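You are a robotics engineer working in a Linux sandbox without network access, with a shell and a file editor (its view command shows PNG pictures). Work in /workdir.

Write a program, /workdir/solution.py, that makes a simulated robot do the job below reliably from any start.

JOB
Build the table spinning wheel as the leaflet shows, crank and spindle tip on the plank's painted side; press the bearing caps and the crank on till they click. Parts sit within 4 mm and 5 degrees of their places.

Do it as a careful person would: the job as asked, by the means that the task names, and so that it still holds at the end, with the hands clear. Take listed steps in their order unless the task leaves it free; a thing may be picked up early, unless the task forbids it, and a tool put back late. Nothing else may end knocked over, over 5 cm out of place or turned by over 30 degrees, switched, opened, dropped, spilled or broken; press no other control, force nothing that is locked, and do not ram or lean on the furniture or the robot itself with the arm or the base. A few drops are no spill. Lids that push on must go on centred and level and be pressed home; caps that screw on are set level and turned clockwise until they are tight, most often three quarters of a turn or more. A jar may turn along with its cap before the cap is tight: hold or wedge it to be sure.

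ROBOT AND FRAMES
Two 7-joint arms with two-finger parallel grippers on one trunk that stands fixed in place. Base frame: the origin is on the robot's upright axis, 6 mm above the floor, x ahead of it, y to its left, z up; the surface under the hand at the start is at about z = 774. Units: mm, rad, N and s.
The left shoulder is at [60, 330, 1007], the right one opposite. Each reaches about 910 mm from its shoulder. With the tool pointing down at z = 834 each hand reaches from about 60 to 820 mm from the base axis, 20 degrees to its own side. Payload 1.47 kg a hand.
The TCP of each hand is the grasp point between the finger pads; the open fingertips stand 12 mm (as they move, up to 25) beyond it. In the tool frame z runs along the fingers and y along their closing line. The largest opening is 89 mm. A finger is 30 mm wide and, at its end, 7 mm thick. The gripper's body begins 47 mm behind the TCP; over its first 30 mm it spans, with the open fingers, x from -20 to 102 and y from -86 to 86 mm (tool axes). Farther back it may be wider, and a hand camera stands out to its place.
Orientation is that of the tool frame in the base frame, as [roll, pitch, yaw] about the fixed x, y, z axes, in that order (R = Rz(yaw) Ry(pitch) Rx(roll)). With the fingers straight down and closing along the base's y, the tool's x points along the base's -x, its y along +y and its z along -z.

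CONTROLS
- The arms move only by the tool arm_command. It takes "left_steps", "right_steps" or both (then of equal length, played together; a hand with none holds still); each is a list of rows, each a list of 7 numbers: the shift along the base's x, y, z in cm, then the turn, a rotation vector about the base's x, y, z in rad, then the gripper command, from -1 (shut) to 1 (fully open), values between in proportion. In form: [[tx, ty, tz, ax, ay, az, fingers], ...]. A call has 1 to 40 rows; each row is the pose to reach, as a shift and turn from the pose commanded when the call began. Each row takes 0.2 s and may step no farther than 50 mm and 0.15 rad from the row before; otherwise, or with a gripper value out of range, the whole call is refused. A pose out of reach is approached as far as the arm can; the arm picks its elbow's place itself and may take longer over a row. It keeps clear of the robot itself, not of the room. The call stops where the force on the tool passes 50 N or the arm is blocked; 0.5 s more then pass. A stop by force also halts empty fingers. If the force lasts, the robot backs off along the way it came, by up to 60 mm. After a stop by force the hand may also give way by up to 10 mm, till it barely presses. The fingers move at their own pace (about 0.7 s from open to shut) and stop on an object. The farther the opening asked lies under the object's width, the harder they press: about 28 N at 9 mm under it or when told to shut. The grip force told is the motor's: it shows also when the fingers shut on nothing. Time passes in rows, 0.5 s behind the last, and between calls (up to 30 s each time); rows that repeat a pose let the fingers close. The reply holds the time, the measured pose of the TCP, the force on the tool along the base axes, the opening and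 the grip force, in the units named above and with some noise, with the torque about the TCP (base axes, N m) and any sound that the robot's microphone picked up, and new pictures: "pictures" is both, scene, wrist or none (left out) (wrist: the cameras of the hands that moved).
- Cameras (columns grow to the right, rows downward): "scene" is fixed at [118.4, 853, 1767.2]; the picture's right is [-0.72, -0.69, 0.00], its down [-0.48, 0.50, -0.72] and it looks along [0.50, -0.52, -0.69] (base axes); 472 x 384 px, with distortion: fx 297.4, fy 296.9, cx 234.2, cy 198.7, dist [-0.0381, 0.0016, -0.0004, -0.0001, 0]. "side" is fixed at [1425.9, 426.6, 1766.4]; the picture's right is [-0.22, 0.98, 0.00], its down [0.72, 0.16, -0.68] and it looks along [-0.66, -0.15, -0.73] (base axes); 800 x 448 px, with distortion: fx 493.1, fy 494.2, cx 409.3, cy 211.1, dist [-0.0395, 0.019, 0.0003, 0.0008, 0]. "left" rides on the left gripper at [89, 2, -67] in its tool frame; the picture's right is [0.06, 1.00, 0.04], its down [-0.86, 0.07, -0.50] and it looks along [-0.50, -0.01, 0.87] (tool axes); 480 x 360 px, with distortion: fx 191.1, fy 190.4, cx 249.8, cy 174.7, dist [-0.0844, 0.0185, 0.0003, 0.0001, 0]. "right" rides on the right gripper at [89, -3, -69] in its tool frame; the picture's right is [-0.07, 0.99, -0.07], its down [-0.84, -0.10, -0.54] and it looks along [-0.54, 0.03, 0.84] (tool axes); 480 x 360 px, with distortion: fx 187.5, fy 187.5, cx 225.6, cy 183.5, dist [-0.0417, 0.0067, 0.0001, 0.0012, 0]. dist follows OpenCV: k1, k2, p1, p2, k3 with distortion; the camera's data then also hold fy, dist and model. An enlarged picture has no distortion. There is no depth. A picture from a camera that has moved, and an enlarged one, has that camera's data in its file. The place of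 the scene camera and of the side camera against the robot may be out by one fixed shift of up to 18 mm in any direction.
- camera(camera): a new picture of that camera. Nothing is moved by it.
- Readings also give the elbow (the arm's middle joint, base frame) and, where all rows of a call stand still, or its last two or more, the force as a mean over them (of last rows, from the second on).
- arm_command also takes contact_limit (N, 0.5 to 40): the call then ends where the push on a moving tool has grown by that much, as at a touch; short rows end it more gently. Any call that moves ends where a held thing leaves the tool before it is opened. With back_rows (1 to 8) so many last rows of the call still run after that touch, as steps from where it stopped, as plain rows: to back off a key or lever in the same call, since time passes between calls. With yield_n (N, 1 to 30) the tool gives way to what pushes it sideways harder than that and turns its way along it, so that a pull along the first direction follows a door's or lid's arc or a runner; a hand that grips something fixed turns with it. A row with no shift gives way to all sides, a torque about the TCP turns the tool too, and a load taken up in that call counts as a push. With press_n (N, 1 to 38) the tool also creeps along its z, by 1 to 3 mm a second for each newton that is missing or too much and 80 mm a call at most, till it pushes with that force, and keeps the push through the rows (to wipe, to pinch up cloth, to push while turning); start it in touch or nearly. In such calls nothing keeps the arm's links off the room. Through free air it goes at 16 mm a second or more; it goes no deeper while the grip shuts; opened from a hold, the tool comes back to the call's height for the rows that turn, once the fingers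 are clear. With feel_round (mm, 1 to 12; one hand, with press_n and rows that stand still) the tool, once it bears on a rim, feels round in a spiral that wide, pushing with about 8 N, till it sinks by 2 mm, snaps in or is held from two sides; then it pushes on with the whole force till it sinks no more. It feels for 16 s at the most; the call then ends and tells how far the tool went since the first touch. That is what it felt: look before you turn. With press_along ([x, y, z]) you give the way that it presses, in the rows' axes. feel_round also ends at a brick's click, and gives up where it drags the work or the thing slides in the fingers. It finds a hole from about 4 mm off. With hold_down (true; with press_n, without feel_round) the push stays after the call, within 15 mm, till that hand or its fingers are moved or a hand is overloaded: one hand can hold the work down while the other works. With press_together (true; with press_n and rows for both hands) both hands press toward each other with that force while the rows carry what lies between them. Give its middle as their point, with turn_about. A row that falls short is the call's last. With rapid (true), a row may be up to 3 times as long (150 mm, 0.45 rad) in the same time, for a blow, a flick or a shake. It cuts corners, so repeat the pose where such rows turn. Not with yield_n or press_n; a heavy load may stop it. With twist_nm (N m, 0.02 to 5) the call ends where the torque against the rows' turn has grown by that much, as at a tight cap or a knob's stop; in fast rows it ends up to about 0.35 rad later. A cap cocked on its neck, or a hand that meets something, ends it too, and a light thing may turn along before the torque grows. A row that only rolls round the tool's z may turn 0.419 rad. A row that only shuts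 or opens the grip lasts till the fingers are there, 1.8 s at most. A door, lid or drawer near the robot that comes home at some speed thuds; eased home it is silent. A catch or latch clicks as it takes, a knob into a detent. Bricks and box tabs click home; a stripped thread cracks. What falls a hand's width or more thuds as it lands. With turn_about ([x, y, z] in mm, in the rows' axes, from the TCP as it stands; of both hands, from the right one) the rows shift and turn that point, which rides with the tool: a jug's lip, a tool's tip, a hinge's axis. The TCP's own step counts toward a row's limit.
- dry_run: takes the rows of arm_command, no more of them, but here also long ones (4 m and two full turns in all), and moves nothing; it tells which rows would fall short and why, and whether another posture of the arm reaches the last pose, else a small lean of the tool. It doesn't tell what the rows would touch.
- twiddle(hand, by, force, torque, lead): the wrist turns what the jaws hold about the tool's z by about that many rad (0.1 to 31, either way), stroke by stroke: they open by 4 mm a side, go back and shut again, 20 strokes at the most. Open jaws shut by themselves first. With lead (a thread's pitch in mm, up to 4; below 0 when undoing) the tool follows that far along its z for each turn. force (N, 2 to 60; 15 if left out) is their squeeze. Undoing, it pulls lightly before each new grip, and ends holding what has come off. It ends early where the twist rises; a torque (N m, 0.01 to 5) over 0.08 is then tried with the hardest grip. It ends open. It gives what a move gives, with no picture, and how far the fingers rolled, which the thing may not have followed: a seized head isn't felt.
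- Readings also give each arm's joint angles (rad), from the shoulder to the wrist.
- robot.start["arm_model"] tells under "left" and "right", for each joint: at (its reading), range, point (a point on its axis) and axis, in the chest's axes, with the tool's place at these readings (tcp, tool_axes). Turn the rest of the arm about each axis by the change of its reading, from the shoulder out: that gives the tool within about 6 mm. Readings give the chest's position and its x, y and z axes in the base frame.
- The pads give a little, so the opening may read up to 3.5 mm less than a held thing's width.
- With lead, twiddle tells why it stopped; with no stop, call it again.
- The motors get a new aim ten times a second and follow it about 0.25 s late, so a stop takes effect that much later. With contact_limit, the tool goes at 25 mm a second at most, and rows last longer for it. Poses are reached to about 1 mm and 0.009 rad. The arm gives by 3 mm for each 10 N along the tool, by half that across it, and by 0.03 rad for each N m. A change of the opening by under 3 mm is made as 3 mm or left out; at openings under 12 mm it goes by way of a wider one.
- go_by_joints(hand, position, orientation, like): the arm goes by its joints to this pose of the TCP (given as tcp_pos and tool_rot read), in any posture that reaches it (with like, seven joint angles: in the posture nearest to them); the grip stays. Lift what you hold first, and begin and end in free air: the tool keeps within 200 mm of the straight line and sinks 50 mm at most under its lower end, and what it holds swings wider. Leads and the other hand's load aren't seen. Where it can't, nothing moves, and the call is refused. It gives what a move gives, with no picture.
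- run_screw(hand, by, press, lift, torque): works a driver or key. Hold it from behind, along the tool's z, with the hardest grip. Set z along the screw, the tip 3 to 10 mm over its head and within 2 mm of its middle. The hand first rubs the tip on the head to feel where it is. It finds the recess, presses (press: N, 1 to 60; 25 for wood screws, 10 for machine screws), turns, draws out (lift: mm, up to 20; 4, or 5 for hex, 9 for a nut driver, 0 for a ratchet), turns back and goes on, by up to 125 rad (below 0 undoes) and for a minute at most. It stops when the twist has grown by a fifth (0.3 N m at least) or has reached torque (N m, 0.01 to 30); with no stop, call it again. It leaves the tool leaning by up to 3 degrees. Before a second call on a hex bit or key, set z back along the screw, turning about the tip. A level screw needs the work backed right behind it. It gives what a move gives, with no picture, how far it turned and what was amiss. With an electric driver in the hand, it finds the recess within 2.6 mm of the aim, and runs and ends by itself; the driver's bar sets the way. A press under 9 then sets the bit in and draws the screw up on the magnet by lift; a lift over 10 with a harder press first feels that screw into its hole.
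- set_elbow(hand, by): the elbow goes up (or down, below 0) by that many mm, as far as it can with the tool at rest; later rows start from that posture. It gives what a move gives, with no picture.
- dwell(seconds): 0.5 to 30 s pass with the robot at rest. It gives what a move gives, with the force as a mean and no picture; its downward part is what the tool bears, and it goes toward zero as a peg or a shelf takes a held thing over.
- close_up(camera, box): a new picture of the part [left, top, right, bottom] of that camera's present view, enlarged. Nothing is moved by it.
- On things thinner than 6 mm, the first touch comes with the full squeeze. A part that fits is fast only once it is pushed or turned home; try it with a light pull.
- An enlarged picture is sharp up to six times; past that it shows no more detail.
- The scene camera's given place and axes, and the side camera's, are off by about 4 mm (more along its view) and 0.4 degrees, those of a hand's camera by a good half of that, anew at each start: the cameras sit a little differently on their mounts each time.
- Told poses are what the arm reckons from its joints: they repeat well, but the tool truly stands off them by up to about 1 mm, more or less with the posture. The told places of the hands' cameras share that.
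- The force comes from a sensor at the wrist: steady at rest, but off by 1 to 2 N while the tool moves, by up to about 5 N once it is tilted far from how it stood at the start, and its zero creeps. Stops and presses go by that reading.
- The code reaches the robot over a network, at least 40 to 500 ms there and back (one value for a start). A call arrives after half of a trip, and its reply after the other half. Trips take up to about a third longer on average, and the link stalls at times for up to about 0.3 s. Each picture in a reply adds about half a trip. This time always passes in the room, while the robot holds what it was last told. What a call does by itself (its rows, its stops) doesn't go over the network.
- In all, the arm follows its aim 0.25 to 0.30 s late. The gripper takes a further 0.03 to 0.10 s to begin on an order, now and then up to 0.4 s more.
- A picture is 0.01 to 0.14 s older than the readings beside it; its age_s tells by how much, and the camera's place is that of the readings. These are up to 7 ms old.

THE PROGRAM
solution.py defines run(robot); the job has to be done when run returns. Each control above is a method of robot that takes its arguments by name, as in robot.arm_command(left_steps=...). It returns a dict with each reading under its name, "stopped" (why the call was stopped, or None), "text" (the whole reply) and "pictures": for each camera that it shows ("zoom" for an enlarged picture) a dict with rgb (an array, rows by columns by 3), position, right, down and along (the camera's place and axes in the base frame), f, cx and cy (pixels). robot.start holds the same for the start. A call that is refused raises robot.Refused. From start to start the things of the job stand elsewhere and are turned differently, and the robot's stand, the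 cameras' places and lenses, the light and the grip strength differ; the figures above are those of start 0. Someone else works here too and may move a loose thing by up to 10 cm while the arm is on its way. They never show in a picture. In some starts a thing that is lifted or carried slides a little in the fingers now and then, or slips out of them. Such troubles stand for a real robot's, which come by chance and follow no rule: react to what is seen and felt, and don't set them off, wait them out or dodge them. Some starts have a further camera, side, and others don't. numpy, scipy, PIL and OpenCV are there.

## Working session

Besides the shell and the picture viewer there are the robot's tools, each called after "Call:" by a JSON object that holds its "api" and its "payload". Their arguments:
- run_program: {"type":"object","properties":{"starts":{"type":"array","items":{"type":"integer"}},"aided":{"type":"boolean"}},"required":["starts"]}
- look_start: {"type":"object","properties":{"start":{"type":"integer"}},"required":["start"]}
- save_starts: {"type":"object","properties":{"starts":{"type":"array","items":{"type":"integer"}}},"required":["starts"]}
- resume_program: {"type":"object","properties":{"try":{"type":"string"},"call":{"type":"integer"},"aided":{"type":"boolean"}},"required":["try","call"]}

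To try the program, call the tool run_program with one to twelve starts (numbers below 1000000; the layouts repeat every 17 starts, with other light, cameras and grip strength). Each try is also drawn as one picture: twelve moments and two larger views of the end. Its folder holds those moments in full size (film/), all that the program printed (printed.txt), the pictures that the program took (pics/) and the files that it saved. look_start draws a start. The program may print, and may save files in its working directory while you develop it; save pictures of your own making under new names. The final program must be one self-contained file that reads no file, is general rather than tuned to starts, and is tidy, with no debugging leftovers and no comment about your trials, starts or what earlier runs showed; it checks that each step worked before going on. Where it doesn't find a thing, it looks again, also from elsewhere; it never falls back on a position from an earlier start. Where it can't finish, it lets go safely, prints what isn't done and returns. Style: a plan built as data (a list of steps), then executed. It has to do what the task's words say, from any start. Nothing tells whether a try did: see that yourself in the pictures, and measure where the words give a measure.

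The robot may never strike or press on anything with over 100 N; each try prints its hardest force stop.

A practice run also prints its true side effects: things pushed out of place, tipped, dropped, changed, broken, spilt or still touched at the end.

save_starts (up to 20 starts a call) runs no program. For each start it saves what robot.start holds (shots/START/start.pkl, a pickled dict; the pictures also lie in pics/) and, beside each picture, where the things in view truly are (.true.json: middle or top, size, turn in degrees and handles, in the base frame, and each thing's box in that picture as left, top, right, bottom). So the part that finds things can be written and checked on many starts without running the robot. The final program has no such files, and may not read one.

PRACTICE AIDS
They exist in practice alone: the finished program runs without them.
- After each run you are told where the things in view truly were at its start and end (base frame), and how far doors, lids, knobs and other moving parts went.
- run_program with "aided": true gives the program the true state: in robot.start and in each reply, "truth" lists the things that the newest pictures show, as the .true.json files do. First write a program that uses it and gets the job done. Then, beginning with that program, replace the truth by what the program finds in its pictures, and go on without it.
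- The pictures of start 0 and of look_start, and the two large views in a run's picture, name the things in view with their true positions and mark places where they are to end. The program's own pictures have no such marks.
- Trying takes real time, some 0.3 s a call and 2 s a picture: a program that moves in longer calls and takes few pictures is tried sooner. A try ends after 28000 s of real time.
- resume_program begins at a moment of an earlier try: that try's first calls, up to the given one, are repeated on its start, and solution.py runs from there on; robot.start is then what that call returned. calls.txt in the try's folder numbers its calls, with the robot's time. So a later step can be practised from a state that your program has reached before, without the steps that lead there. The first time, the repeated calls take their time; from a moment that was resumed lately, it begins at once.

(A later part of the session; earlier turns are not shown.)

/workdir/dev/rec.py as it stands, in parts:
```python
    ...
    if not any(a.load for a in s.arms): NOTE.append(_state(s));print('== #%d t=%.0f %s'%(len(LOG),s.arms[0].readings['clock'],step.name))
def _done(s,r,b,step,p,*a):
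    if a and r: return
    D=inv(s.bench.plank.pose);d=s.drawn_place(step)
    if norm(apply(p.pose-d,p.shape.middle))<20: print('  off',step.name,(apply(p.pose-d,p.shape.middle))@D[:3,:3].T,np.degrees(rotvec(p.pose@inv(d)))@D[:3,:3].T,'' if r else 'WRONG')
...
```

```bash
cd /workdir && cat src/f_arm.py src/j_mover.py src/c_parts.py
```

```text
# ---------------------------------------------------------------------------- the arms

UPPER_ARM, ELBOW_OFFSET, FOREARM, FOREARM_OFFSET, WRIST_OFFSET, HAND_LENGTH = 293, 52.5, 342.5, 77.5, 76, 246.8
LONGEST_STRETCH = 636
LINK_RADIUS = 56
DOWN = np.diag([1.0, -1.0, -1.0])
Posture = namedtuple("Posture", "stretch bend twist roll radial wrist elbow")


class Trouble(Exception):
    """Something did not go as planned; the step may be tried again."""


class OutOfReach(Trouble):
    """No hand gets to the place of a part."""


class Arm:
    """One arm with its gripper and camera. All arms share the newest readings."""

    def __init__(self, robot, name, readings):
        self.robot, self.name, self.readings = robot, name, readings
        self.side = 1 if name == "left" else -1
        self.shoulder = np.add(readings["chest position"], robot.start["arm_model"][name]["point"][0])
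        self.lens = robot.start["pictures"].get(name) or robot.camera(camera=name)["pictures"][name]
        self.mount = inv(self.pose) @ camera_pose(self.lens)
        self.correction, self.balance = np.eye(4), np.ones(3)
        self.asked_opening = self.opening
        self.rest = pose(rot(Z * 0.6 * self.side) @ DOWN, self.shoulder + [410, 310 * self.side, 120])
        self.load, self.way_back, self.heard_click = None, [], False

    def reading(self, what):
        return np.array(self.readings[f"{self.name}_{what}"], float)

    @property
    def pose(self):
        return pose(Rotation.from_euler("xyz", self.reading("tool_rot")).as_matrix(), self.reading("tcp_pos"))

    @property
    def opening(self):
        return float(self.reading("gripper_width"))

    @property
    def parked(self):
        return norm((self.pose - self.rest)[:3, 3]) < 30

    @property
    def dropped(self):
        return bool(self.load) and self.opening < 0.4 * self.load.width

    @property
    def force(self):
        return self.reading("ft_force")

    @property
    def body(self):
        """Points on the hand and on what it holds, or in the room between its empty fingers, in the tool frame."""
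        opening = round(max(self.opening, self.asked_opening))
        if self.load:
            return np.vstack([gripper_points(opening), apply(self.load.offset, thinned(self.load.part.shape.cloud, 1500))])
        return np.vstack([gripper_points(opening), grid((-15, 0, 15), np.linspace(-52, 52, 11), [fingertip(18)])])

    def posture(self, tools):
        """The arm's posture, elbow up, for one tool pose or many."""
        x, z, position = (tools[..., :3, k] for k in (0, 2, 3))
        upper, fore = np.hypot(UPPER_ARM, ELBOW_OFFSET), np.hypot(FOREARM, FOREARM_OFFSET)
        flange = position - HAND_LENGTH * z - self.shoulder
        forearm = unit(flange * [1, 1, 0])
        for _ in range(7):
            radial = unit(forearm - dot(forearm, z)[..., None] * z)
            wrist = flange - WRIST_OFFSET * radial
            stretch, out = norm(wrist, axis=-1), unit(wrist * [1, 1, 0])
            corner = np.arccos(np.clip((fore ** 2 + stretch ** 2 - upper ** 2) / (2 * fore * stretch), -1, 1))
            slope = (angle(wrist, Z) + corner)[..., None]
            lean = slope + np.arctan2(FOREARM_OFFSET, FOREARM)
            forearm = out * np.sin(lean) + Z * np.cos(lean)
        elbow = wrist - fore * (out * np.sin(slope) + Z * np.cos(slope))
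        roll = np.arctan2(dot(np.cross(radial, x), z), dot(radial, x))
        twist = angle(np.cross(forearm, z), np.cross(Z, out))
        return Posture(stretch, angle(forearm, z), twist, roll, radial, wrist + self.shoulder, elbow + self.shoulder)

    def strain(self, tools, leeway=0):
        """A cost for awkward postures; infinite where the pose is out of reach."""
        posture = self.posture(tools)
        out = norm((posture.wrist - self.shoulder)[..., :2], axis=-1)
        cost = (0.1 * abs(posture.roll) + 3 * np.maximum(abs(posture.roll) - 2.6, 0)
                + 0.02 * np.maximum(posture.stretch - 600, 0) + 2 * np.maximum(0.7 - posture.bend, 0)
                + 0.005 * np.maximum(280 - out, 0))
        reached = ((posture.stretch < LONGEST_STRETCH + 5 * leeway) & (posture.twist < 1.6 + 0.3 * leeway)
                   & (posture.bend > 0.35 - 0.15 * leeway) & (posture.bend < 2.8)
                   & (out > 210 - 30 * leeway) & (posture.wrist[..., 0] > 180 - 20 * leeway))
        return np.where(reached, cost, np.inf)

    def eased(self, tools, pivots):
        """The poses, leant about the pivots toward the shoulder where the arm would be overstretched."""
        for _ in range(2):
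            posture = self.posture(tools)
            axis = np.cross(unit(posture.wrist - self.shoulder), posture.wrist + WRIST_OFFSET * posture.radial - pivots)
            by = np.clip((posture.stretch - LONGEST_STRETCH) / np.maximum(norm(axis, axis=-1), 100), 0, 0.12)
            turn, tools = rot(unit(axis) * by[..., None]), shifted(tools, -pivots)
            tools[..., :3, :] = turn @ tools[..., :3, :]
            tools = shifted(tools, pivots)
        return tools

    def links(self, tools):
        """Points along the middle of the wrist and the forearm."""
        posture = self.posture(tools)
        flange = posture.wrist + WRIST_OFFSET * posture.radial
        return np.concatenate([np.linspace(flange, posture.wrist, 3, axis=-2),
                               np.linspace(posture.wrist, posture.elbow, 10, axis=-2)], axis=-2)

    def spine(self, tools):
        """Points along the middle of the whole arm, and in its camera."""
        hand = np.vstack([np.outer(np.linspace(-250, 0, 6), Z), self.mount[:3, 3]])
        return np.concatenate([carried(tools, hand), self.links(tools)], axis=-2)

    def cloud(self, tool, body):
        """Points on the whole arm, with the tool at that pose."""
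        ball = np.vstack([circle(16) * np.cos(up) + Z * np.sin(up) for up in np.linspace(-1.2, 1.2, 7)])
        return np.vstack([apply(tool, body), *(centre + ball * LINK_RADIUS for centre in self.links(tool))])

    def sweep(self, stations):
        """Closely spaced poses through four stations, with the wrist rolling the way its joint allows."""
        rolls = self.posture(np.array(stations)).roll
        wound = -self.side * self.reading("joint angles")[6]
        rolls = np.r_[np.unwrap([wound, *rolls[:2]])[1:], np.unwrap(rolls[:1:-1])[::-1]]
        path = [stations[0][None]]
        for a, b, roll_a, roll_b in zip(stations, stations[1:], rolls, rolls[1:]):
            distance = norm((b - a)[:3, 3])
            count = int(max(distance / 12, (abs(roll_b - roll_a) + 2 * angle(a[:3, 2], b[:3, 2])) / 0.07)) + 1
            share = np.arange(1, count + 1) / count
            tools = a + (b - a) * share[:, None, None]
            z = tools[:, :3, 2] = unit(tools[:, :3, 2])
            roll, radial = (roll_a + (roll_b - roll_a) * share)[:, None], self.posture(tools).radial
            tools[:, :3, 0] = radial * np.cos(roll) + np.cross(z, radial) * np.sin(roll)
            tools[:, :3, 1] = np.cross(z, tools[:, :3, 0])
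            path.append(tools)
        return np.concatenate(path)

    def steps(self, rows):
        """Rows of shift (mm) and turn from the commanded pose, as the robot takes them."""
        fingers = float(np.clip(2 * self.asked_opening / FULL_OPENING - 1, -1, 1))
        return {f"{self.name}_steps": [[*(np.array(row) / [10, 10, 10, 1, 1, 1]).tolist(), fingers] for row in rows]}

    def command(self, rows, **options):
        return self.digest(self.robot.arm_command(**self.steps(rows), **options))

    def digest(self, reply):
        self.readings.update(reply)
        self.heard_click |= bool(re.search(r"heard:.*(snap|click)", reply["text"]))
        if self.dropped:
            raise Trouble(f"the {self.load.part.kind.name} left the fingers")
        return reply

    def follow(self, path, pace=35.0, turn_pace=0.13):
        """Moves through the poses in free air, by at most so much a row."""
        path = np.array([self.pose, *path])
        moves = np.array([motion(a, b) for a, b in zip(path, path[1:])])
        lengths = np.maximum(norm(moves[:, :3], axis=1) / pace, norm(moves[:, 3:], axis=1) / turn_pace)
        marks = np.r_[0, np.cumsum(lengths + 1e-9)]
        ease = min(0.5, marks[-1] / 3)
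        stops = np.r_[np.linspace(ease, marks[-1] - ease, int(marks[-1] - 2 * ease) + 2), marks[-1]]
        poses = []
        for place in np.interp(stops, marks, np.arange(len(marks))):
            k = min(int(place), len(moves) - 1)
            poses.append(part_way(path[k], path[k + 1], place - k))
        base = path[0]
        for first in range(0, len(poses), 40):
            chunk = poses[first:first + 40]
            reply = self.command([motion(base, tool) for tool in chunk])
            base = chunk[-1]
            if reply["stopped"]:
                raise Trouble(reply["stopped"])
            if "out of reach" in reply["text"]:
                raise Trouble(f"the {self.name} arm fell short")

    def nudge(self, shift, turn=(0, 0, 0), pace=20.0, **options):
        count = min(40, int(max(norm(shift) / pace, norm(turn) / 0.1)) + 1)
        return self.command(np.outer(np.arange(1, count + 1) / count, np.r_[shift, turn]), **options)

    def settle(self, target, point=(0, 0, 0)):
        """Goes to a pose nearby and corrects it till the given point of the tool frame is right."""
        for _ in range(3):
            if (norm(apply(target, point) - apply(self.pose, point)) < 0.3
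                    and norm(rotvec(target @ inv(self.pose))) < 0.008):
                return
            self.follow([target], pace=15)

    def grip(self, opening):
        self.asked_opening = min(opening, FULL_OPENING)
        return self.command(np.zeros((2, 6)))

    def unwind(self):
        """Brings the elbow back over the line from shoulder to wrist; only in free air."""
        posture, joints = self.posture(self.pose), self.reading("joint angles")
        out = unit((posture.wrist - self.shoulder) * [1, 1, 0])
        upper = posture.elbow - self.shoulder
        like = [-self.side * np.arctan2(out[1], out[0]),
                np.arctan2(upper @ out, upper[2]) - np.arctan2(ELBOW_OFFSET, UPPER_ARM),
                0, joints[3], 0, posture.bend, -self.side * np.clip(posture.roll, -2.9, 2.9)]
        self.digest(self.robot.go_by_joints(hand=self.name, position=self.reading("tcp_pos").tolist(),
                                            orientation=self.reading("tool_rot").tolist(),
                                            like=[float(joint) for joint in like]))

    def look(self, points, margin=6.0):
        """An enlarged picture that takes in the points and so many mm round them."""
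        camera, lens = self.pose @ self.mount @ self.correction, self.lens
        local = apply(inv(camera), np.atleast_2d(points))
        local = np.vstack([local + way * margin for way in circle(4)])
        slopes = np.clip(local[:, :2] / np.maximum(local[:, 2:], 10), -1.4, 1.4)
        squared = dot(slopes, slopes)[:, None]
        k1, k2 = lens.get("dist", (0, 0))[:2]
        pixels = slopes * (1 + k1 * squared + k2 * squared ** 2) * lens["f"] + [lens["cx"], lens["cy"]]
        size = np.array(lens["rgb"].shape[1::-1])
        low, high = np.clip(pixels.min(0), 0, size), np.clip(pixels.max(0), 0, size)
        half = size / 2 * max(((high - low) / size).max(), 1 / 6)
        middle = np.clip((low + high) / 2, half, size - half)
        box = np.rint(np.r_[middle - half, middle + half]).astype(int).tolist()
        return View(self.robot.close_up(camera=self.name, box=box)["pictures"]["zoom"], self.correction, self.balance)

    def viewpoints(self, target, distance):
        """Tool poses from which the camera has the target in its free field at that distance."""
        choices = grid(np.arange(24) * PI / 12, np.arange(-0.8, 0.5, 0.2), (-0.35, 0, 0.35), (-0.45, -0.1))
        tools = np.tile(np.eye(4), (len(choices), 1, 1))
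        tools[:, :3, :3] = Rotation.from_euler("ZYX", choices[:, :3]).as_matrix() @ DOWN
        seen_at = apply(self.mount, unit(np.outer(choices[:, 3], Y) + Z) * distance)
        tools[:, :3, 3] = target - np.einsum("nij,nj->ni", tools[:, :3, :3], seen_at)
        return tools[np.isfinite(self.strain(tools))]


# ---------------------------------------------------------------------------- moving about

TOUCH = 5.0


class Mover:
    """Takes the hands from place to place over the bench."""

    def __init__(self, robot):
        readings = dict(robot.start)
        self.robot, self.bench = robot, Bench()
        self.arms = [Arm(robot, name, readings) for name in ("left", "right")]
        self.latest = self.arms[0]

    def other(self, arm):
        return self.arms[1 - self.arms.index(arm)]

    def viewer(self, point):
        """The arm to look at the point with; one that holds something stays over the work."""
        return min(self.arms, key=lambda arm: norm(point - arm.shoulder) - 200 * bool(arm.load))

    def obstacles(self, arm):
        other = self.other(arm)
        return Obstacles(self.bench) if other.parked else Obstacles(self.bench, further=other.cloud(other.pose, other.body))

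    def withdraw(self, arm):
        """Takes the hand slowly out the way it came in, and up from among the things."""
        way_back, arm.way_back = arm.way_back, []
        if way_back:
            arm.follow(way_back, pace=12)
        above = self.obstacles(arm).lifted(arm, arm.pose, 8)
        if above[2, 3] > arm.pose[2, 3] + 2:
            arm.follow([above], pace=14)

    def travel(self, arm, goal):
        self.park(self.other(arm))
        self.cross(arm, goal)

    def cross(self, arm, goal):
        """Goes over everything to the goal, the last stretch down by feel."""
        self.withdraw(arm)
        path = self.obstacles(arm).route(arm, goal)
        if path is None:
            raise Trouble(f"the {arm.name} hand has no free way")
        self.latest = arm
        arm.follow(path)
        self.creep(arm, goal)

    def creep(self, arm, goal):
        by = motion(arm.pose, goal)
        if norm(by[:3]) > 2 and arm.nudge(by[:3], by[3:], contact_limit=TOUCH)["stopped"]:
            if norm((goal - arm.pose)[:3, 3]) > 2:
                raise Trouble(f"the {arm.name} hand met something")
            arm.nudge(-unit(by[:3]) * 2)

    def park(self, arm):
        if not arm.parked:
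            self.cross(arm, arm.rest)
            if abs(arm.reading("joint angles")[2]) > 0.8 and not arm.load:
                arm.unwind()

    def park_both(self):
        for arm in (self.latest, self.other(self.latest)):
            self.park(arm)

    def go_to_see(self, arm, target, distance, preference, part=None):
        """Brings the arm's camera to the free viewpoint that costs least by preference(tools, eyes) and shows the part."""
        self.park(self.other(arm))
        obstacles = Obstacles(self.bench, further=part.cloud) if part else Obstacles(self.bench)
        tools = [arm.viewpoints(target, distance * farther) for farther in (1, 1.25, 1.6)]
        costs = np.concatenate([np.full(len(ring), float(k)) for k, ring in enumerate(tools)])
        tools = np.concatenate(tools)
        eyes = (tools @ arm.mount)[:, :3, 3]
        costs += arm.strain(tools) + preference(tools, eyes)
        if part:
            near = np.argsort(costs)[:400]
            tools, costs = tools[near], costs[near] + [8 * obstacles.hidden_share(part.cloud, eye, part) for eye in eyes[near]]
        for tool in tools[np.argsort(costs)]:
            if obstacles.lifted(arm, tool, 24)[2, 3] < tool[2, 3] + 1 and obstacles.route(arm, tool):
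                return self.cross(arm, tool)
        raise Trouble(f"the {arm.name} camera cannot get a view")


# ---------------------------------------------------------------------------- the parts and the plan

UPRIGHT, LEVEL = np.eye(3), rot(X * PI / 2)
ROUND = 24
Grip = namedtuple("Grip", "point closing width cost")


def grips_round(point, width, cost, count):
    """Grips from so many sides on something that is round about z."""
    return tuple(Grip(point, closing, width, cost) for closing in circle(2 * count)[:count])


@dataclass(frozen=True, eq=False)
class Kind:
    name: str
    shape: object
    turns: int          # in so many turns about its z it looks the same
    stored: np.ndarray  # its pose on a parts board
    downs: tuple        # what may point down when it lies loose; it is set down on the first
    grips: tuple
    cradle: tuple = ()  # half length, inner and outer half gap and height of the cheeks that it is stored in
    tips: tuple = ()    # how far the closing fingers may tip it in its cradle
    play: float = 5     # the room between it and each open finger


TALL_POST = Kind("tall post", tall_post_shape, 2, pose(UPRIGHT, Z * -17), (Y, X, -Z),
                 (Grip(Z * 119, Y, 16, 0), Grip(Z * 119, X, 30, 0.2), Grip(Z * 78, Y, 16, 0.4), Grip(Z * 78, X, 30, 0.5),
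                  Grip(Z * 40, Y, 16, 2), Grip(Z * 40, X, 30, 2)))
SHORT_POST = Kind("short post", short_post_shape, 2, pose(UPRIGHT, Z * -17), (Y, X, -Z),
                  (Grip(Z * 64, X, 22, 0), Grip(Z * 64, Y, 12, 1), Grip(Z * 24, X, 22, 2), Grip(Z * 24, Y, 12, 2)))
WHEEL = Kind("wheel", wheel_shape, 1, pose(LEVEL, Z * 92), (-Y, (0, -0.41, -0.91), (0, -0.54, 0.84)),
             (*(Grip(out * 81, Z, 24, abs(out[0])) for out in circle(16)[2:7]),
              *grips_round(Z * 40, 10, 12, 4), *grips_round(Z * -40, 10, 12, 4)),
             cradle=(45, 28, 46, 98), tips=(0.05, 0.1, 0.15), play=18)
CAP = Kind("bearing cap", cap_shape, 2, pose(), (-Z, Y, X, (0.73, 0, 0.68), Z),
           (Grip(Z * 8, X, 38, 0), Grip(Z * 11, Y, 16, 0.6), *grips_round(Z * 22, 13.4, 1.2, 8)))
CRANK = Kind("crank", crank_shape, 1, pose(), (-Z, (0.11, 1, 0), (0.11, -1, 0), (-0.42, 0, 0.91)),
             (Grip(Z * 11, Y, 23, 0), *grips_round(Z * 16, 23, 0.9, 6), *grips_round(X * 42 + Z * 28, 14, 2.5, 4)))
SPINDLE = Kind("spindle", spindle_shape, ROUND, pose(LEVEL, Z * 22.8), (-Y, (0, -1, 0.15)),
               (Grip(Z * 0, X, 26, 0), Grip(Z * 54, X, 15.4, 1.5)), cradle=(12, 22, 30, 28))
DISTAFF = Kind("distaff", distaff_shape, ROUND, pose(UPRIGHT, Z * -17), (Y,),
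               (Grip(Z * 146, X, 10, 0), Grip(Z * 85, X, 16, 1), Grip(Z * 48, X, 17, 2)))
CONE = Kind("wool cone", cone_shape, ROUND, pose(), (-Z, (0, 1, 0.17), Z), (Grip(Z * 22, X, 46, 0), Grip(Z * 29, Z, 58, 3)))
BOBBIN = Kind("bobbin", bobbin_shape, ROUND, pose(), (-Z, Y),
              (Grip(Z * 42, X, 34, 0), Grip(Z * 4, X, 34, 1.5), Grip(Z * 23, Z, 46, 2)))


@dataclass(frozen=True, eq=False)
class Step:
    name: str
    kind: Kind
    seat: np.ndarray      # the part's place in the plank's frame
    depth: float          # how far it slides in
    on: tuple = ()        # the steps whose parts bear it, if the plank does not
    way: tuple = (0, 0, -1)
    press_at: float = 0   # where on its z the part is pressed till it clicks, if it does
    back_at: float = 0    # where on its z the bearer has to be held against that push


PLAN = [
    Step("rear tall post", TALL_POST, pose(UPRIGHT, (*TALL_SOCKETS[0], -TENON)), TENON),
    Step("front tall post", TALL_POST, pose(UPRIGHT, (*TALL_SOCKETS[1], -TENON)), TENON),
    Step("wheel", WHEEL, pose(LEVEL, (-85, 0, 110)), 16, ("rear tall post", "front tall post")),
    Step("rear cap", CAP, pose(UPRIGHT, (*TALL_SOCKETS[0], 115)), 7, ("rear tall post",), press_at=25),
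    Step("front cap", CAP, pose(UPRIGHT, (*TALL_SOCKETS[1], 115)), 7, ("front tall post",), press_at=25),
    Step("crank", CRANK, pose(LEVEL @ rot(-Z * PI / 2), (-85, -53.5, 110)), 13, ("wheel",),
         way=(0, 1, 0), press_at=19, back_at=-49),
    Step("rear short post", SHORT_POST, pose(UPRIGHT, (*SHORT_SOCKETS[0], -TENON)), TENON),
    Step("front short post", SHORT_POST, pose(UPRIGHT, (*SHORT_SOCKETS[1], -TENON)), TENON),
    Step("spindle", SPINDLE, pose(LEVEL, (150, 0, 53.5)), 12, ("rear short post", "front short post")),
    Step("distaff", DISTAFF, pose(UPRIGHT, (*DISTAFF_HOLE, -TENON)), TENON),
    Step("wool cone", CONE, pose(UPRIGHT, (*DISTAFF_HOLE, 102.5)), 46, ("distaff",)),
    Step("bobbin", BOBBIN, pose(UPRIGHT, (*PEG, 0)), 40),
]
```

```bash
cd /workdir && sed -i 's/^def _done(s,r,b,step,p,\*a):/def _done(s,r,b,step,p,*a,**k):/' dev/rec.py && cat dev/r.sh dev/calls.py && sh dev/r.sh 022_start46 186 360 | cut -c1-170
```

```text
#!/bin/sh
# r.sh run from to : printed lines between two call numbers
awk -v a=$2 -v b=$3 '{if(match($0,/#[0-9]+/))n=substr($0,RSTART+1,RLENGTH-1)+0; if(n>=a&&n<=b&&$0!~/^ *$/)print}' /workdir/runs/$1/printed.txt | sed 's/stopped in row/row/; s/ hand): F changed by as much as was asked/) touch/; s/  */ /g' | grep -vE "^ off .*[0-9]{3}\\.[0-9].*\\] \\[" | cut -c1-200
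import pickle,sys,re
D=pickle.load(open(f'/workdir/runs/{sys.argv[1]}/log.pkl','rb'))
for a in sys.argv[2:]:
  i,j=map(int,(a+'-'+a).split('-')[:2])
  for l in D['log'][i-1:j]:
    if l['call']=='close_up': continue
    for h in('left','right'):
      if h+'_steps' in l['args'] or l['args'].get('hand')==h or l['call']=='dwell':
        g=lambda k:re.search(k+r': (.*)',l['text']).group(1).replace(', ',' ')
        print(l['n'],h[0],g('clock'),g(h+'_tcp_pos'),'F',g(h+'_ft_force'),'M',g(h+'_moment'),'w',g(h+'_gripper_width'),g(h+'_finger_force'),len(l['args'].get(h+'_steps',[])),{k:v for k,v in l['args'].items() if 'steps' not in k} or '')
 #197 heard: snap [-1.6, 0.1, 20.3]
 #189-198 pressed
== #201 t=414 front cap
 #205 see tall post 0.80 d[ 0.7 0.7 -0.9] r[ 0.3 -0.1 -0.2] 
 pick right lean [15, 15] open 48
 #208 see bearing cap 0.88 d[-0. -0.2 0. ] r[ 0. -0. -0.3] 
 #213 see HELD bearing cap 0.90 d[-0.4 -0.1 -0.2] r[ 0.1 0.8 -0. ] 
 #217 see HELD bearing cap 0.78 d[-0. -0.1 0.2] r[-0.1 0.2 0.1] 
 #219 see tall post 0.00 d[0. 0. 0.] r[ 0. -0. -0.] 
Trouble: the front tall post is not seen in its place
== #219 review
 #225 see HELD bearing cap 0.85 d[-0.1 -0.3 -0.1] r[ 0.1 -0.1 -0. ] 
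 #227 see tall post 0.00 d[0. 0. 0.] r[ 0. -0. -0.] 
 #229 row 7 (right) touch [-0.2, 0.0, 0.8]
 #229 short 1.2 w 37.6
 #233 see bearing cap 0.45 d[ 0.3 0.1 -0. ] r[-0.1 -0.5 0.6] 
 off front cap [ 0.5 0.8 -1.5] [ 0.4 -0.6 0. ] 
== #233 t=478 front cap
 #247 heard: snap [-2.1, 0.7, 19.3]
 #240-248 pressed
== #251 t=510 crank
 #255 see wheel 0.68 d[ 1.3 -0.8 -0.2] r[-0. 0. -0.] 
 pick left lean [15, 15] open 33
 #257 see crank 0.64 d[ 0.4 0.6 -0. ] r[-0. 0. 1.1] 
 #264 see HELD crank 0.64 d[ 0.4 -0.2 0.1] r[ 0.3 -1.3 -0.1] 
 #268 see HELD crank 0.65 d[ 0.6 -0.1 0.5] r[ 0.1 -1.6 -0.3] 
 #272 row 4 (left) touch [0.2, 0.0, 0.8]
 #272 short -1.0 w 22.8
== #275 t=560 crank
 #279 see wheel 0.70 d[ 0.1 0.1 -0.1] r[ 0. -0. -0.] 
 pick right lean [45, 45] open 33
 #282 see crank 0.65 d[-0.3 0. -0. ] r[-0. 0. 0.3] 
 #286 see HELD crank 0.68 d[ 0.3 0. -0.8] r[ 0.1 -0.8 0.5] 
 #297 see HELD crank 0.62 d[ 0.5 -0. -0.1] r[-0.1 -0.7 -0. ] 
 #298 see wheel 0.82 d[ 0.2 -0. -0. ] r[-0. 0. 0.1] 
 #302 row 9 (right) touch [-0.6, -1.1, 0.0]
 #302 short -0.6 w 22.8
 #306 see crank 0.60 d[-1.7 -2.3 -0.9] r[-0.5 1.1 -0.4] 
 off crank [ 0.4 -3.3 -0.7] [-1.3 0.6 0. ] 
== #306 t=622 crank
 #319 heard: snap [6.7, 20.2, 1.4]
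 #312-320 pressed
== #327 t=656 rear short post
 pick left lean [15, 15] open 22
 #329 see short post 0.70 d[ 0.4 -0.2 -0. ] r[-0. 0. 0.5] 
 #336 see HELD short post 0.69 d[-0.3 -0.1 0.1] r[ 0.3 -0.9 0. ] 
 #344 see HELD short post 0.64 d[-0.2 -0. -0.1] r[-0. 0.5 -0. ] 
 #345 see plank 0.96 d[0.6 0.2 0. ] r[-0. -0. -0.] 
 #349 row 5 (left) touch [-0.1, -1.0, -0.6]
 #350 the left tool went since the first touch: [-6.4, -4.6, -0.3] [-2.1, 0.4, 6.6]
 #350 short -1.1 w 12.1
 #354 see short post 0.76 d[ 0.1 0.3 -0.2] r[ 0.9 1.6 -0.1] 
 off rear short post [-3.9 -6.6 -0.3] [-0.1 0.8 -0.4] WRONG
 #359 see short post 0.78 d[-0.3 -0.1 -0.4] r[ 0.2 -1.3 0.1] 
d
 if 'truth' not in s.robot.start: return _build(s)
 ~~~~~~^^^
 File "solution.py", line 2393, in build
 if not (self.attempt(self.advance, step) and self.open_steps()):
 ~~~~~~~~~~~~^^^^^^^^^^^^^^^^^^^^
 File "solution.py", line 2374, in attempt
 action(*arguments)
 ~~~~~~^^^^^^^^^^^^
 File "solution.py", line 2456, in new
 r=old(s,*a,**k)
 File "solution.py", line 2312, in advance
 self.insert(step, holders[0])
 ~~~~~~~~~~~^^^^^^^^^^^^^^^^^^
 File "solution.py", line 2263, in insert
 self.check(step, part)
 ~~~~~~~~~~^^^^^^^^^^^^
 File "solution.py", line 2271, in check
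 if not self.sits_right(step, part, share=MENDABLE if self.done(step) else 1):
 ~~~~~~~~~~~~~~~^^^^^^^^^^^^^^^^^^^^^^^^^^^^^^^^^^^^^^^^^^^^^^^^^^^^^^
 File "solution.py", line 2457, in new
 if after: after(s,r,b,*a,**k)
 ~~~~~^^^^^^^^^^^^^^
TypeError: _done() got an unexpected keyword argument 'share'
```

```bash
cd /workdir && cat src/g_finding.py | sed -n 1,135p; cat dev/lib.py | cut -c1-220; cat dev/see.py dev/ed.py | cut -c1-220
```

```text
# ---------------------------------------------------------------------------- finding things

SOCKETS = np.array([(x, y, 0.0) for x, y in (*TALL_SOCKETS, *SHORT_SOCKETS, DISTAFF_HOLE)])
BOARD_COLOUR = np.array([0.75, 0.63, 0.42])


def white_balance(view, board_points):
    """The gains that give the board its usual colour."""
    columns, rows = np.rint(view.project(board_points[view.frames(board_points)])).astype(int).T
    return BOARD_COLOUR / np.median(view.rgb[rows, columns], axis=0)


def plan_view(view, image, centre, half, cell):
    """The image as seen straight from above on the level of centre, and the place of each cell."""
    steps = np.arange(-half, half, cell)
    places = (grid(steps, steps, [0]) + centre).reshape(len(steps), len(steps), 3)
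    pixels = view.project(places).astype(np.float32)
    return cv2.remap(image, pixels, None, cv2.INTER_LINEAR, borderMode=cv2.BORDER_REPLICATE), places


def spot_plank(view, centre, scale):
    """A rough pose of the plank from its five dark sockets in bright frames, or None."""
    light, places = plan_view(view, np.ascontiguousarray(view.lab[..., 0]), centre, 450, 1.5)
    frames = cv2.dilate(light, np.ones((6, 6)))
    around = np.sort([np.roll(frames, np.rint(way[:2] * 7).astype(int), (0, 1)) for way in circle(8)], axis=0)[1]
    hole = cv2.GaussianBlur(light, (0, 0), 2.2)
    contrast = cv2.GaussianBlur((around - hole) / (around + 15), (0, 0), 1)
    peaks = np.argwhere((contrast == cv2.dilate(contrast, np.ones((11, 11)))) & (contrast > 0.2))
    peaks = peaks[np.argsort(-contrast[tuple(peaks.T)])[:60]]
    spots, pattern = places[tuple(peaks.T)] @ [1, 1j, 0], SOCKETS @ [1, 1j, 0] * scale
    best, found = 3.5, None
    for a, b in itertools.permutations(spots, 2):
        gain = (b - a) / (pattern[3] - pattern[0])
        if 0.85 < abs(gain) < 1.15:
            matched = spots[abs((a + gain * (pattern - pattern[0]))[:, None] - spots).argmin(1)]
            gain, origin = np.polyfit(pattern, matched, 1)
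            miss = abs(gain * pattern + origin - matched).max()
            if miss < best:
                position = view.eye + ([origin.real, origin.imag, centre[2]] - view.eye) / abs(gain)
                best, found = miss, pose(rot(Z * np.angle(gain)), position)
    return found


Sighting = namedtuple("Sighting", "arm camera plank scale information")


def calibrate(sightings, arms, felt_heights=()):
    """The plank's pose and size and the cameras' true seats, from views of the plank and touches on it."""
    arm_noise = np.diag([0.3, 0.3, 0.3, 0.0007, 0.0007, 0.0007]) ** 2
    whiteners = [inv(np.linalg.cholesky(inv(seen.information) + arm_noise)) for seen in sightings]

    def unpack(x):
        seats = {arm: pose(rot(seat[3:]), seat[:3]) for arm, seat in zip(arms, x[5:].reshape(-1, 6))}
        return pose(rot(Z * x[3]), x[:3]), x[4], seats

    def misses(x):
        plank, scale, seats = unpack(x)
        rows = [x[5:] / ([4, 4, 8, 0.006, 0.006, 0.006] * len(arms)), [(scale - USUAL_SCALE) / 0.03],
                np.subtract(felt_heights, plank[2, 3]) / 0.4]
        for seen, whiten in zip(sightings, whiteners):
            found = seen.camera @ seats[seen.arm] @ scaled(seen.plank, scale / seen.scale)
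            rows.append(whiten @ np.r_[(found - plank)[:3, 3], rotvec(found @ inv(plank))])
        return np.concatenate(rows)

    last = sightings[-1].camera @ sightings[-1].plank
    start = np.r_[last[:3, 3], heading(last), sightings[-1].scale, np.zeros(6 * len(arms))]
    solution = least_squares(misses, start, x_scale="jac")
    return *unpack(solution.x), abs(solution.fun).max()


def resting(shape, down):
    """The shape's pose when it rests on z = 0 with that direction down."""
    rotation = swing(down, -Z)
    return pose(rotation, [*(rotation @ -shape.middle)[:2], -(shape.corners @ rotation[2]).min()])


def headings(frame, turns, count):
    """The pose turned about the vertical in so many steps, but for those that look alike."""
    span = 2 * PI / (turns if abs(frame[2, 2]) > 0.99 else 1)
    count = max(1, round(count * span / (2 * PI))) if span > 1 else 1
    return [pose(rot(Z * span * k / count)) @ frame for k in range(count)]


def search(shape, turns, rests, spots, sights, step, most=5):
    """The likeliest distinct poses of a shape that rests in one of these ways on one of the spots."""
    found = []
    tiles = np.unique(spots // (40 * step), axis=0, return_inverse=True)[1].ravel()
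    frames = [frame for rest in rests for frame in
              headings(rest, turns, 3.5 * norm(apply(rest, shape.corners)[:, :2], axis=1).max() / step)]
    for tile in (spots[tiles == k] for k in np.unique(tiles)):
        middle = tile.mean(0)
        for frame in frames:
            scores = np.mean([np.sqrt(view.likeness(shape, shifted(frame, middle), tile - middle, step, []))
                              for view, _ in sights], axis=0)
            found.append((scores.max(), shifted(frame, tile[scores.argmax()])))
    distinct = []
    for _, frame in sorted(found, key=lambda entry: -entry[0]):
        if len(distinct) < most and all(norm(apply(frame - other, shape.corners), axis=1).max() > 4 * step
                                        for other in distinct):
            distinct.append(frame)
    return distinct


def agreement(shape, result, sights, enough=30):
    """How well a fitted shape's edges and colours agree with the pictures (0 to 1); less if not enough points show."""
    likes = [np.zeros(1)]
    for view, blockers in sights:
        spots, colours = view.skin(shape, result.pose, blockers, 300)
        columns, rows = np.rint(view.project(spots) + 1).astype(int).T
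        likes.append(view.cues(1.0)[DIRECTIONS + colours, rows, columns] / 255)
    colour = np.concatenate(likes).mean() if len(shape.skin) else 1
    return result.support * min(1, result.seen / enough) * (0.3 + 0.7 * colour)


def refit(shape, frame, sights, slack, axes=np.eye(3), pivot=None):
    """The pose and agreement of a shape that may have slid and turned a little.

    It slides along the first two axes, and turns about the third or about its own z.
    """
    pivot = shape.middle if pivot is None else pivot
    shifts = grid(np.arange(-12, 13), np.arange(-12, 13), [0]) @ axes.T
    pitch = min(0.08, 2 / norm(shape.corners - pivot, axis=1).max())
    hinges = [axes[:, 2], frame[:3, 2]] if abs(axes[:, 2] @ frame[:3, 2]) < 0.9 else [axes[:, 2]]
    starts = [turned(frame, rot(hinge * pitch * k), apply(frame, pivot)) for hinge in hinges for k in range(-7, 8)]
    scores = np.array([sum(view.likeness(shape, start, shifts, 1.3, blockers) for view, blockers in sights)
                       for start in starts])
    start, shift = np.unravel_index(scores.argmax(), scores.shape)
    stayed, moved = (fit(shape, start, sights, slack, axes, pivot, (2.5, 2, 1.5, 1, 0.8, 0.6))
                     for start in (frame, shifted(starts[start], shifts[shift])))
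    best = moved if agreement(shape, moved, sights, 120) > 1.1 * agreement(shape, stayed, sights) + 0.05 else stayed
    return best.pose, agreement(shape, best, sights)


import glob,pickle,sys,time
sys.path.insert(0,'/workdir/dev')
exec(compile(''.join(open(f).read() for f in sorted(glob.glob('/workdir/src/*.py'))),'/workdir/tmp/all.py','exec'))
open('/workdir/tmp/all.py','w').write(''.join(open(f).read() for f in sorted(glob.glob('/workdir/src/*.py'))))
from rect import hcat,vcat,save,rect
np.set_printoptions(precision=2,suppress=True,linewidth=200)
def draw(view,items,blockers=(),k=1.0):
    im=cv2.resize((view.rgb*255).astype('u1'),None,fx=k,fy=k,interpolation=cv2.INTER_CUBIC if k>=1 else cv2.INTER_AREA)
    for sh,T in items:
        for u in (view.project(view.edges(sh,T,blockers)[0])+.5)*k-.5:
            cv2.circle(im,tuple(int(round(x*16)) for x in u),10,(0,255,255),-1,cv2.LINE_AA,4)
    return im
def yawof(T): return np.degrees(np.arctan2(T[1,0],T[0,0]))
def truepose(t,s):
    n=t['name'];R=rot(Z*np.radians(t['yaw']));c=np.array(t['centre']);f=t['foot_top_z'][0]
    if 'plank' in n: return pose(R,[c[0],c[1],f+26*s])
    if 'board' in n: return pose(R,[c[0],c[1],f+22*s])
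    if n=='spoked wheel': return pose(R@rot(X*PI/2),c+R@Y*8.5*s)
    if n=='green spindle': return pose(R@rot(X*PI/2),c+R@Y*23*s)
    if 'crank' in n: return pose(R@rot(-Z*PI/2),np.array([c[0],c[1],f])+R@Y*19*s)
    return pose(R,[c[0],c[1],f])
import json,os
def loadrun(d):
    D=pickle.load(open(d+'/log.pkl','rb'));D['dir']=d
    F=sorted(glob.glob(d+'/pics/*_zoom.png'),key=lambda f:int(os.path.basename(f).split('_')[0]))
    for l,f in zip([l for l in D['log'] if l['call']=='close_up'],F): l['file']=f
    return D
def loadpic(f):
    p={k:np.array(v) for k,v in json.load(open(f[:-4]+'.json')).items()};p['rgb']=cv2.imread(f)[...,::-1].copy();return p
def grippers(l): return [(gripper_shape(l['w'][k]),l['tcp'][k]) for k in l['w']]
KINDS={'tall post':TALL_POST,'short post':SHORT_POST,'spoked wheel':WHEEL,'bearing cap':CAP,'red crank':CRANK,'green spindle':SPINDLE,'distaff':DISTAFF,'dressed wool cone':CONE,'blue yarn bobbin':BOBBIN}
def truebench(T):
    T=[t for t in T if 'foot_top_z' in t];P=[t for t in T if 'plank' in t['name']][0];s=(P['size'][0]+P['size'][1])/536
    b=Bench();b.scale=s;b.table=P['foot_top_z'][0];b.plank=Thing(plank_shape(s),truepose(P,s));b.surveyed=True
    for t in T:
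        if t['name'] in KINDS:
            k=KINDS[t['name']];p=Thing(k.shape(s),truepose(t,s),k);b.parts.append(p)
            base=pose(rot(Z*np.radians(t['yaw'])),[*p.pose[:2,3],b.table+22*s])
            if k.cradle: b.cradles.append(Thing(cradle_shape(s,*k.cradle),base))
            if k is SPINDLE: b.boards.append(Thing(slab_shape(s,*BOARD_SIZE),base@pose(np.eye(3),[-75*s,-72*s,0])))
            if k is WHEEL: b.boards.append(Thing(slab_shape(s,*BOARD_SIZE),base@pose(np.eye(3),[0,-68*s,0])))
            if k.stored[2,3]<0: b.holes.append(base[:3,3])
    return b
BYNAME={k.name:k for k in KINDS.values()}
def viewof(l,fix,bal=np.ones(3)): return View(loadpic(l['file']),fix[l['cam']],bal)
def benchof(N):
    b=Bench();s=b.scale=N['s'];b.table=N['table'];b.plank=Thing(plank_shape(s),N['P']);b.surveyed=True
    b.boards=[Thing(slab_shape(s,*BOARD_SIZE),p) for p in N['boards']];b.parts=[Thing(BYNAME[n].shape(s),p,BYNAME[n]) for n,p in N['parts']]
    b.holes=N['holes'];b.cradles=[Thing(cradle_shape(s,*(WHEEL if big else SPINDLE).cradle),p) for big,p in N['cradles']]
    return b
def builderof(N):
    r=type('F',(),{})();r.start=pickle.load(open('/workdir/shots/0/start.pkl','rb'));w=Builder(r);w.bench=benchof(N);w.fitted={k:w.bench.parts[i] for k,i in N['fitted'].items()};w.clicked=N['clicked'];return w
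def stateat(D,n): return max([x for x in D['note']+[f['state'] for f in D['fits'] if 'state' in f] if x['n']<=n],key=lambda x:x['n'])
def lean(T): return round(np.degrees(angle(T[:3,2],-Z)))
# see.py run n n run n ... : picture(s) of the fit ending at call n with its outline ('n-' = plain single picture)
exec(open('dev/lib.py').read())
ims=[];K=float(os.environ.get('K',.75))
for a in sys.argv[1:]:
    if '_' in a: D=loadrun('runs/'+a);continue
    n=int(a.rstrip('-'));F=[f for f in D['fits'] if f['n']==n and 'state' in f and a[-1]!='-'];N=F[0]['state'] if F else [x for x in D['note'] if x['n']<=n or x is D['note'][0]][-1]
    for l in [l for l in D['log'][:n] if 'file' in l][-max([f['views'] for f in F]+[1]):]:
        v=viewof(l,N['fix']);items=[((BYNAME[f['name']].shape if f['name'] in BYNAME else plank_shape)(N['s']),f['end']) for f in F]
        im=draw(v,items,grippers(l),K);cv2.putText(im,str(l['n']),(4,16),0,.6,(255,255,0),2);ims.append(im)
w=round(3/K);save(vcat([hcat(ims[i:i+w]) for i in range(0,len(ims),w)]))
def sub(f,a,b,n=1):
    import glob
    f=glob.glob(f'/workdir/src/{f}*.py')[0] if '/' not in f else f
    s=open(f).read(); assert s.count(a)>=1 and (n==0 or s.count(a)==n),(f,a,s.count(a)); open(f,'w').write(s.replace(a,b))
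def between(f,a,b,new):
    """replace from the start of a up to (not including) b"""
    import glob
    f=glob.glob(f'/workdir/src/{f}*.py')[0] if '/' not in f else f
    s=open(f).read(); i=s.index(a); j=s.index(b,i+len(a)) if b else len(s); open(f,'w').write(s[:i]+new+s[j:])
```

```bash
cd /workdir && export OMP_NUM_THREADS=1 OPENBLAS_NUM_THREADS=1; python3 dev/calls.py 022_start46 345-351; rm -f tmp/a.png; python3 dev/see.py 022_start46 336 344 345 354 219 227; for r in 40 43 46 25 27 28 30 33; do echo $r; grep -B4 "first touch" runs/022_start$r/printed.txt | cut -c1-150; done
```

```text
346 l 686.6 [748.5 58.7 889.7] F [0.0 -1.2 -0.2] M [0.16 -0.01 0.03] w 12.1 27.7 3 
347 l 687.9 [747.6 59.8 888.2] F [-0.2 -1.1 -0.5] M [0.15 -0.05 0.03] w 12.1 27.7 3 
348 l 689.2 [747.5 58.7 889.1] F [0.0 -1.0 -0.7] M [0.14 -0.02 0.03] w 12.1 27.5 3 
349 l 690.9 [747.6 59.4 881.5] F [-0.1 -1.0 -0.6] M [0.2 -0.04 0.05] w 12.1 28.0 10 {'contact_limit': 5.0}
350 l 703.5 [741.5 54.4 867.8] F [-2.1 0.4 6.6] M [0.32 0.14 0.04] w 12.1 28.4 5 {'press_n': 9, 'feel_round': 3, 'press_along': [4.957376612868992e-08, -1.8739825050884049e-07, -0.999999999999981]}
351 l 705.2 [741.5 54.5 867.8] F [-0.1 -1.0 -0.4] M [0.14 -0.03 0.03] w 21.9 0.2 2 
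40
  #88 see HELD tall post 0.73 d[-1.1 -0.5  1.1] r[-0.4  0.1 -0.1] 
  #96 see HELD tall post 0.50 d[ 0.7 -0.  12.7] r[ 0.7 -2.5  0.3] 
  #97 see plank 0.82 d[-0.3 -0.1 -0. ] r[ 0. -0. -0.] 
   #101 stopped in row 8 (right hand): F changed by as much as was asked [0.2, -0.2, -0.2]
   #102 the right tool went since the first touch: [-1.3, -1.1, -0.8] [2.6, -0.7, 8.1]
--
  #256 see HELD crank 0.63 d[ 0.6 -0.1 -0.3] r[-0.1 -0.3  0.2] 
  #265 see HELD crank 0.58 d[ 1.6 -0.1 -2. ] r[-4.2 -1.3  2.3] 
  #266 see wheel 0.73 d[ 0.4  0.2 -0. ] r[ 0.  -0.   0.7] 
   #270 stopped in row 6 (left hand): F changed by as much as was asked [0.0, 0.1, 0.8]
   #271 the left tool went since the first touch: [-0.7, -2.5, -0.2] [4.8, 5.8, 4.0]
--
  #303 see HELD short post 0.80 d[-0.3 -0.6  0.6] r[-0.4 -0.7 -0.1] 
  #311 see HELD short post 0.82 d[-0.7  0.1  0. ] r[-0.   0.3  0. ] 
  #312 see plank 0.92 d[ 0.3  0.1 -0. ] r[-0.  0. -0.] 
   #316 stopped in row 5 (left hand): F changed by as much as was asked [0.8, 0.5, 0.9]
   #317 the left tool went since the first touch: [-0.3, 0.7, -14.4] | stopped in row 5 (left hand): it sank and bears again, or is held from two side
--
  #330 see HELD short post 0.74 d[-0.2  0.1  0.8] r[-0.1 -1.2  0. ] 
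  #338 see HELD short post 0.65 d[-0.4 -0.   0.5] r[0.1 0.8 0. ] 
  #339 see plank 0.94 d[ 0.   0.2 -0. ] r[-0. -0. -0.] 
   #342 stopped in row 6 (left hand): F changed by as much as was asked [0.0, 0.7, 0.0]
   #343 the left tool went since the first touch: [-6.1, 2.6, 0.1] [3.6, -0.2, 4.9]
--
  #380 see HELD distaff 0.60 d[0.5 0.3 0.2] r[-0.2 -0.4 -0. ] 
  #388 see HELD distaff 0.65 d[ 0.4 -0.2  0.3] r[ 0.  -0.2 -0. ] 
  #389 see plank 0.82 d[-2.9  1.1  0. ] r[ 0.  -0.   0.2] 
   #393 stopped in row 6 (left hand): F changed by as much as was asked [0.9, 0.8, 0.0]
   #394 the left tool went since the first touch: [-1.6, -0.4, -0.6] [2.6, 1.4, 7.7]
--
  #430 see HELD bobbin 0.71 d[-0.2 -0.1  0.6] r[ 0.  -0.1 -0. ] 
  #434 see HELD bobbin 0.70 d[-0.2  0.2 -0.6] r[0.1 0.  0. ] 
  #435 see plank 0.70 d[ 1.2 -0.2 -0. ] r[ 0.  -0.  -0.5] 
   #439 stopped in row 5 (left hand): F changed by as much as was asked [-0.2, 0.6, 0.2]
   #440 the left tool went since the first touch: [-1.3, 0.7, -36.4] | stopped in row 5 (left hand): it sank and bears again, or is held from two side
43
  #289-298 rocked
  #302 see HELD short post 0.79 d[0.  0.1 0.6] r[-0.2 -0.1 -0. ] 
  #303 see plank 0.98 d[-0.8  0.4 -0. ] r[-0. -0.  0.] 
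   #307 stopped in row 6 (left hand): F changed by as much as was asked [-0.1, -0.3, 0.0]
   #308 the left tool went since the first touch: [2.3, 1.5, -0.7] [-6.5, -1.2, 9.0]
--
  #322 see HELD short post 0.81 d[-0.4  0.3  0.6] r[-0.1 -1.4 -0. ] 
  #330 see HELD short post 0.79 d[-0.6  0.3  0.1] r[-0.1  0.2  0. ] 
  #331 see plank 0.97 d[ 1.8  0.4 -0. ] r[-0. -0. -0.] 
   #335 stopped in row 5 (left hand): F changed by as much as was asked [-1.2, -0.7, 0.6]
   #336 the left tool went since the first touch: [-1.8, 0.4, -14.8] | stopped in row 5 (left hand): it sank and bears again, or is held from two side
46
  #90 see HELD tall post 0.75 d[-0.9  0.6  0.8] r[ 0.  0. -0.] 
  #98 see HELD tall post 0.84 d[ 0.1 -0.3  0.1] r[ 0.2  0.2 -0.1] 
  #99 see plank 0.99 d[ 0.3 -0.  -0. ] r[0. 0. 0.] 
   #103 stopped in row 6 (right hand): F changed by as much as was asked [-0.3, -0.3, 0.2]
   #104 the right tool went since the first touch: [-0.8, 1.2, -0.4] [1.1, -3.2, 9.9]
--
  #336 see HELD short post 0.69 d[-0.3 -0.1  0.1] r[ 0.3 -0.9  0. ] 
  #344 see HELD short post 0.64 d[-0.2 -0.  -0.1] r[-0.   0.5 -0. ] 
  #345 see plank 0.96 d[0.6 0.2 0. ] r[-0. -0. -0.] 
   #349 stopped in row 5 (left hand): F changed by as much as was asked [-0.1, -1.0, -0.6]
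   #350 the left tool went since the first touch: [-6.4, -4.6, -0.3] [-2.1, 0.4, 6.6]
25
  #538 see HELD bobbin 0.66 d[-0.4  0.9  0.6] r[-0.2 -0.2  0. ] 
  #542 see HELD bobbin 0.69 d[-0.4  0.4 -0.2] r[0.2 0.1 0. ] 
  #543 see plank 0.64 d[ 1.5 -0.9 -0. ] r[ 0.  -0.   0.1] 
   #547 stopped in row 5 (left hand): F changed by as much as was asked [-0.4, 0.5, 1.7]
   #548 the left tool went since the first touch: [-8.0, -0.8, -0.3] [-0.4, 3.4, 14.1]
27
  #505 see HELD bobbin 0.60 d[-0.5 -0.3  0.6] r[ 0.1 -0.5 -0. ] 
  #509 see HELD bobbin 0.64 d[ 0.  -0.2 -0.1] r[ 0.1  0.1 -0. ] 
  #511 see plank 0.52 d[-1.5 -0.6 -0. ] r[-0.  -0.  -0.3] 
   #515 stopped in row 6 (right hand): F changed by as much as was asked [-0.2, -0.5, -0.6]
   #516 the right tool went since the first touch: [0.8, 0.5, -13.8] | stopped in row 5 (right hand): it sank and bears again, or is held from two sid
28
  #110 see HELD tall post 0.65 d[-0.8  0.   1.4] r[-0.1  0.1  0. ] 
  #115 see HELD tall post 0.71 d[-0.9  0.2  1. ] r[-0.1  0.5  0.1] 
  #116 see plank 0.99 d[-0.4  0.2 -0. ] r[ 0.  0. -0.] 
   #120 stopped in row 4 (right hand): F changed by as much as was asked [0.3, -0.2, 0.6]
   #121 the right tool went since the first touch: [1.1, 0.5, -16.4] | stopped in row 5 (right hand): it sank and bears again, or is held from two sid
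--
  #348 see HELD short post 0.82 d[-0.4 -0.5  0.7] r[-0.4 -0.4 -0.1] 
  #356 see HELD short post 0.78 d[-0.6 -0.  -0.1] r[-0.  -0.1 -0. ] 
  #357 see plank 0.99 d[-0.6 -0.2  0. ] r[-0. -0.  0.] 
   #361 stopped in row 5 (left hand): F changed by as much as was asked [-0.7, -0.3, -1.0]
   #362 the left tool went since the first touch: [-0.2, 0.0, -14.4] | stopped in row 5 (left hand): it sank and bears again, or is held from two side
--
  #375-385 rocked
  #389 see HELD short post 0.80 d[-0.  -0.2  0.6] r[ 0.2 -0.1 -0.1] 
  #390 see plank 0.97 d[ 0.2 -0.1  0. ] r[-0. -0. -0.] 
   #394 stopped in row 4 (left hand): F changed by as much as was asked [-0.6, 0.0, -0.1]
   #395 the left tool went since the first touch: [-1.0, 0.0, -14.7] | stopped in row 5 (left hand): it sank and bears again, or is held from two side
30
  #353 see HELD crank 0.57 d[ 0.6 -0.1  0.3] r[0.1 0.7 0.2] 
  #364 see HELD crank 0.49 d[0.2 0.2 0.1] r[-0.   0.1  0.2] 
  #365 see wheel 0.79 d[-0.7 -0.3 -0. ] r[-0. -0.  0.] 
   #369 stopped in row 7 (right hand): F changed by as much as was asked [0.7, -0.4, -0.6]
   #370 the right tool went since the first touch: [-3.2, 0.8, 1.0] [3.5, -7.6, -1.0]
--
  #577 see HELD bobbin 0.69 d[-0.   0.4  0.2] r[-0.   0.2 -0. ] 
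  #581 see HELD bobbin 0.73 d[ 0.1 -0.1 -0. ] r[ 0.1 -0.1  0. ] 
  #582 see plank 0.53 d[ 0.6 -0.3  0. ] r[ 0.  -0.   0.1] 
   #586 stopped in row 5 (right hand): F changed by as much as was asked [0.4, -0.7, 0.8]
   #587 the right tool went since the first touch: [-1.2, 0.0, -36.0] | stopped in row 5 (right hand): it sank and bears again, or is held from two si
33
  #62 see HELD tall post 0.71 d[-0.6  0.3  0.3] r[-0.3  0.1  0.2] 
  #70 see HELD tall post 0.45 d[-0.2 -0.  -1. ] r[ 0.3  0.3 -0. ] 
  #71 see plank 0.95 d[ 0.2 -0.5 -0. ] r[ 0. -0.  0.] 
   #75 stopped in row 3 (left hand): F changed by as much as was asked [0.6, 0.2, 0.4]
   #76 the left tool went since the first touch: [-1.8, -1.3, -0.9] [2.7, 1.8, 6.6]
--
  #283 see HELD short post 0.76 d[-0.3 -0.4  0.5] r[-0.2 -0.7 -0.1] 
  #291 see HELD short post 0.86 d[-0.4 -0.1  0.3] r[0.1 0.4 0. ] 
  #292 see plank 0.97 d[-0.7  0.1 -0. ] r[ 0.  0. -0.] 
   #296 stopped in row 6 (left hand): F changed by as much as was asked [0.1, 0.7, 0.0]
   #297 the left tool went since the first touch: [0.1, 0.1, -14.2] | stopped in row 5 (left hand): it sank and bears again, or is held from two sides
```

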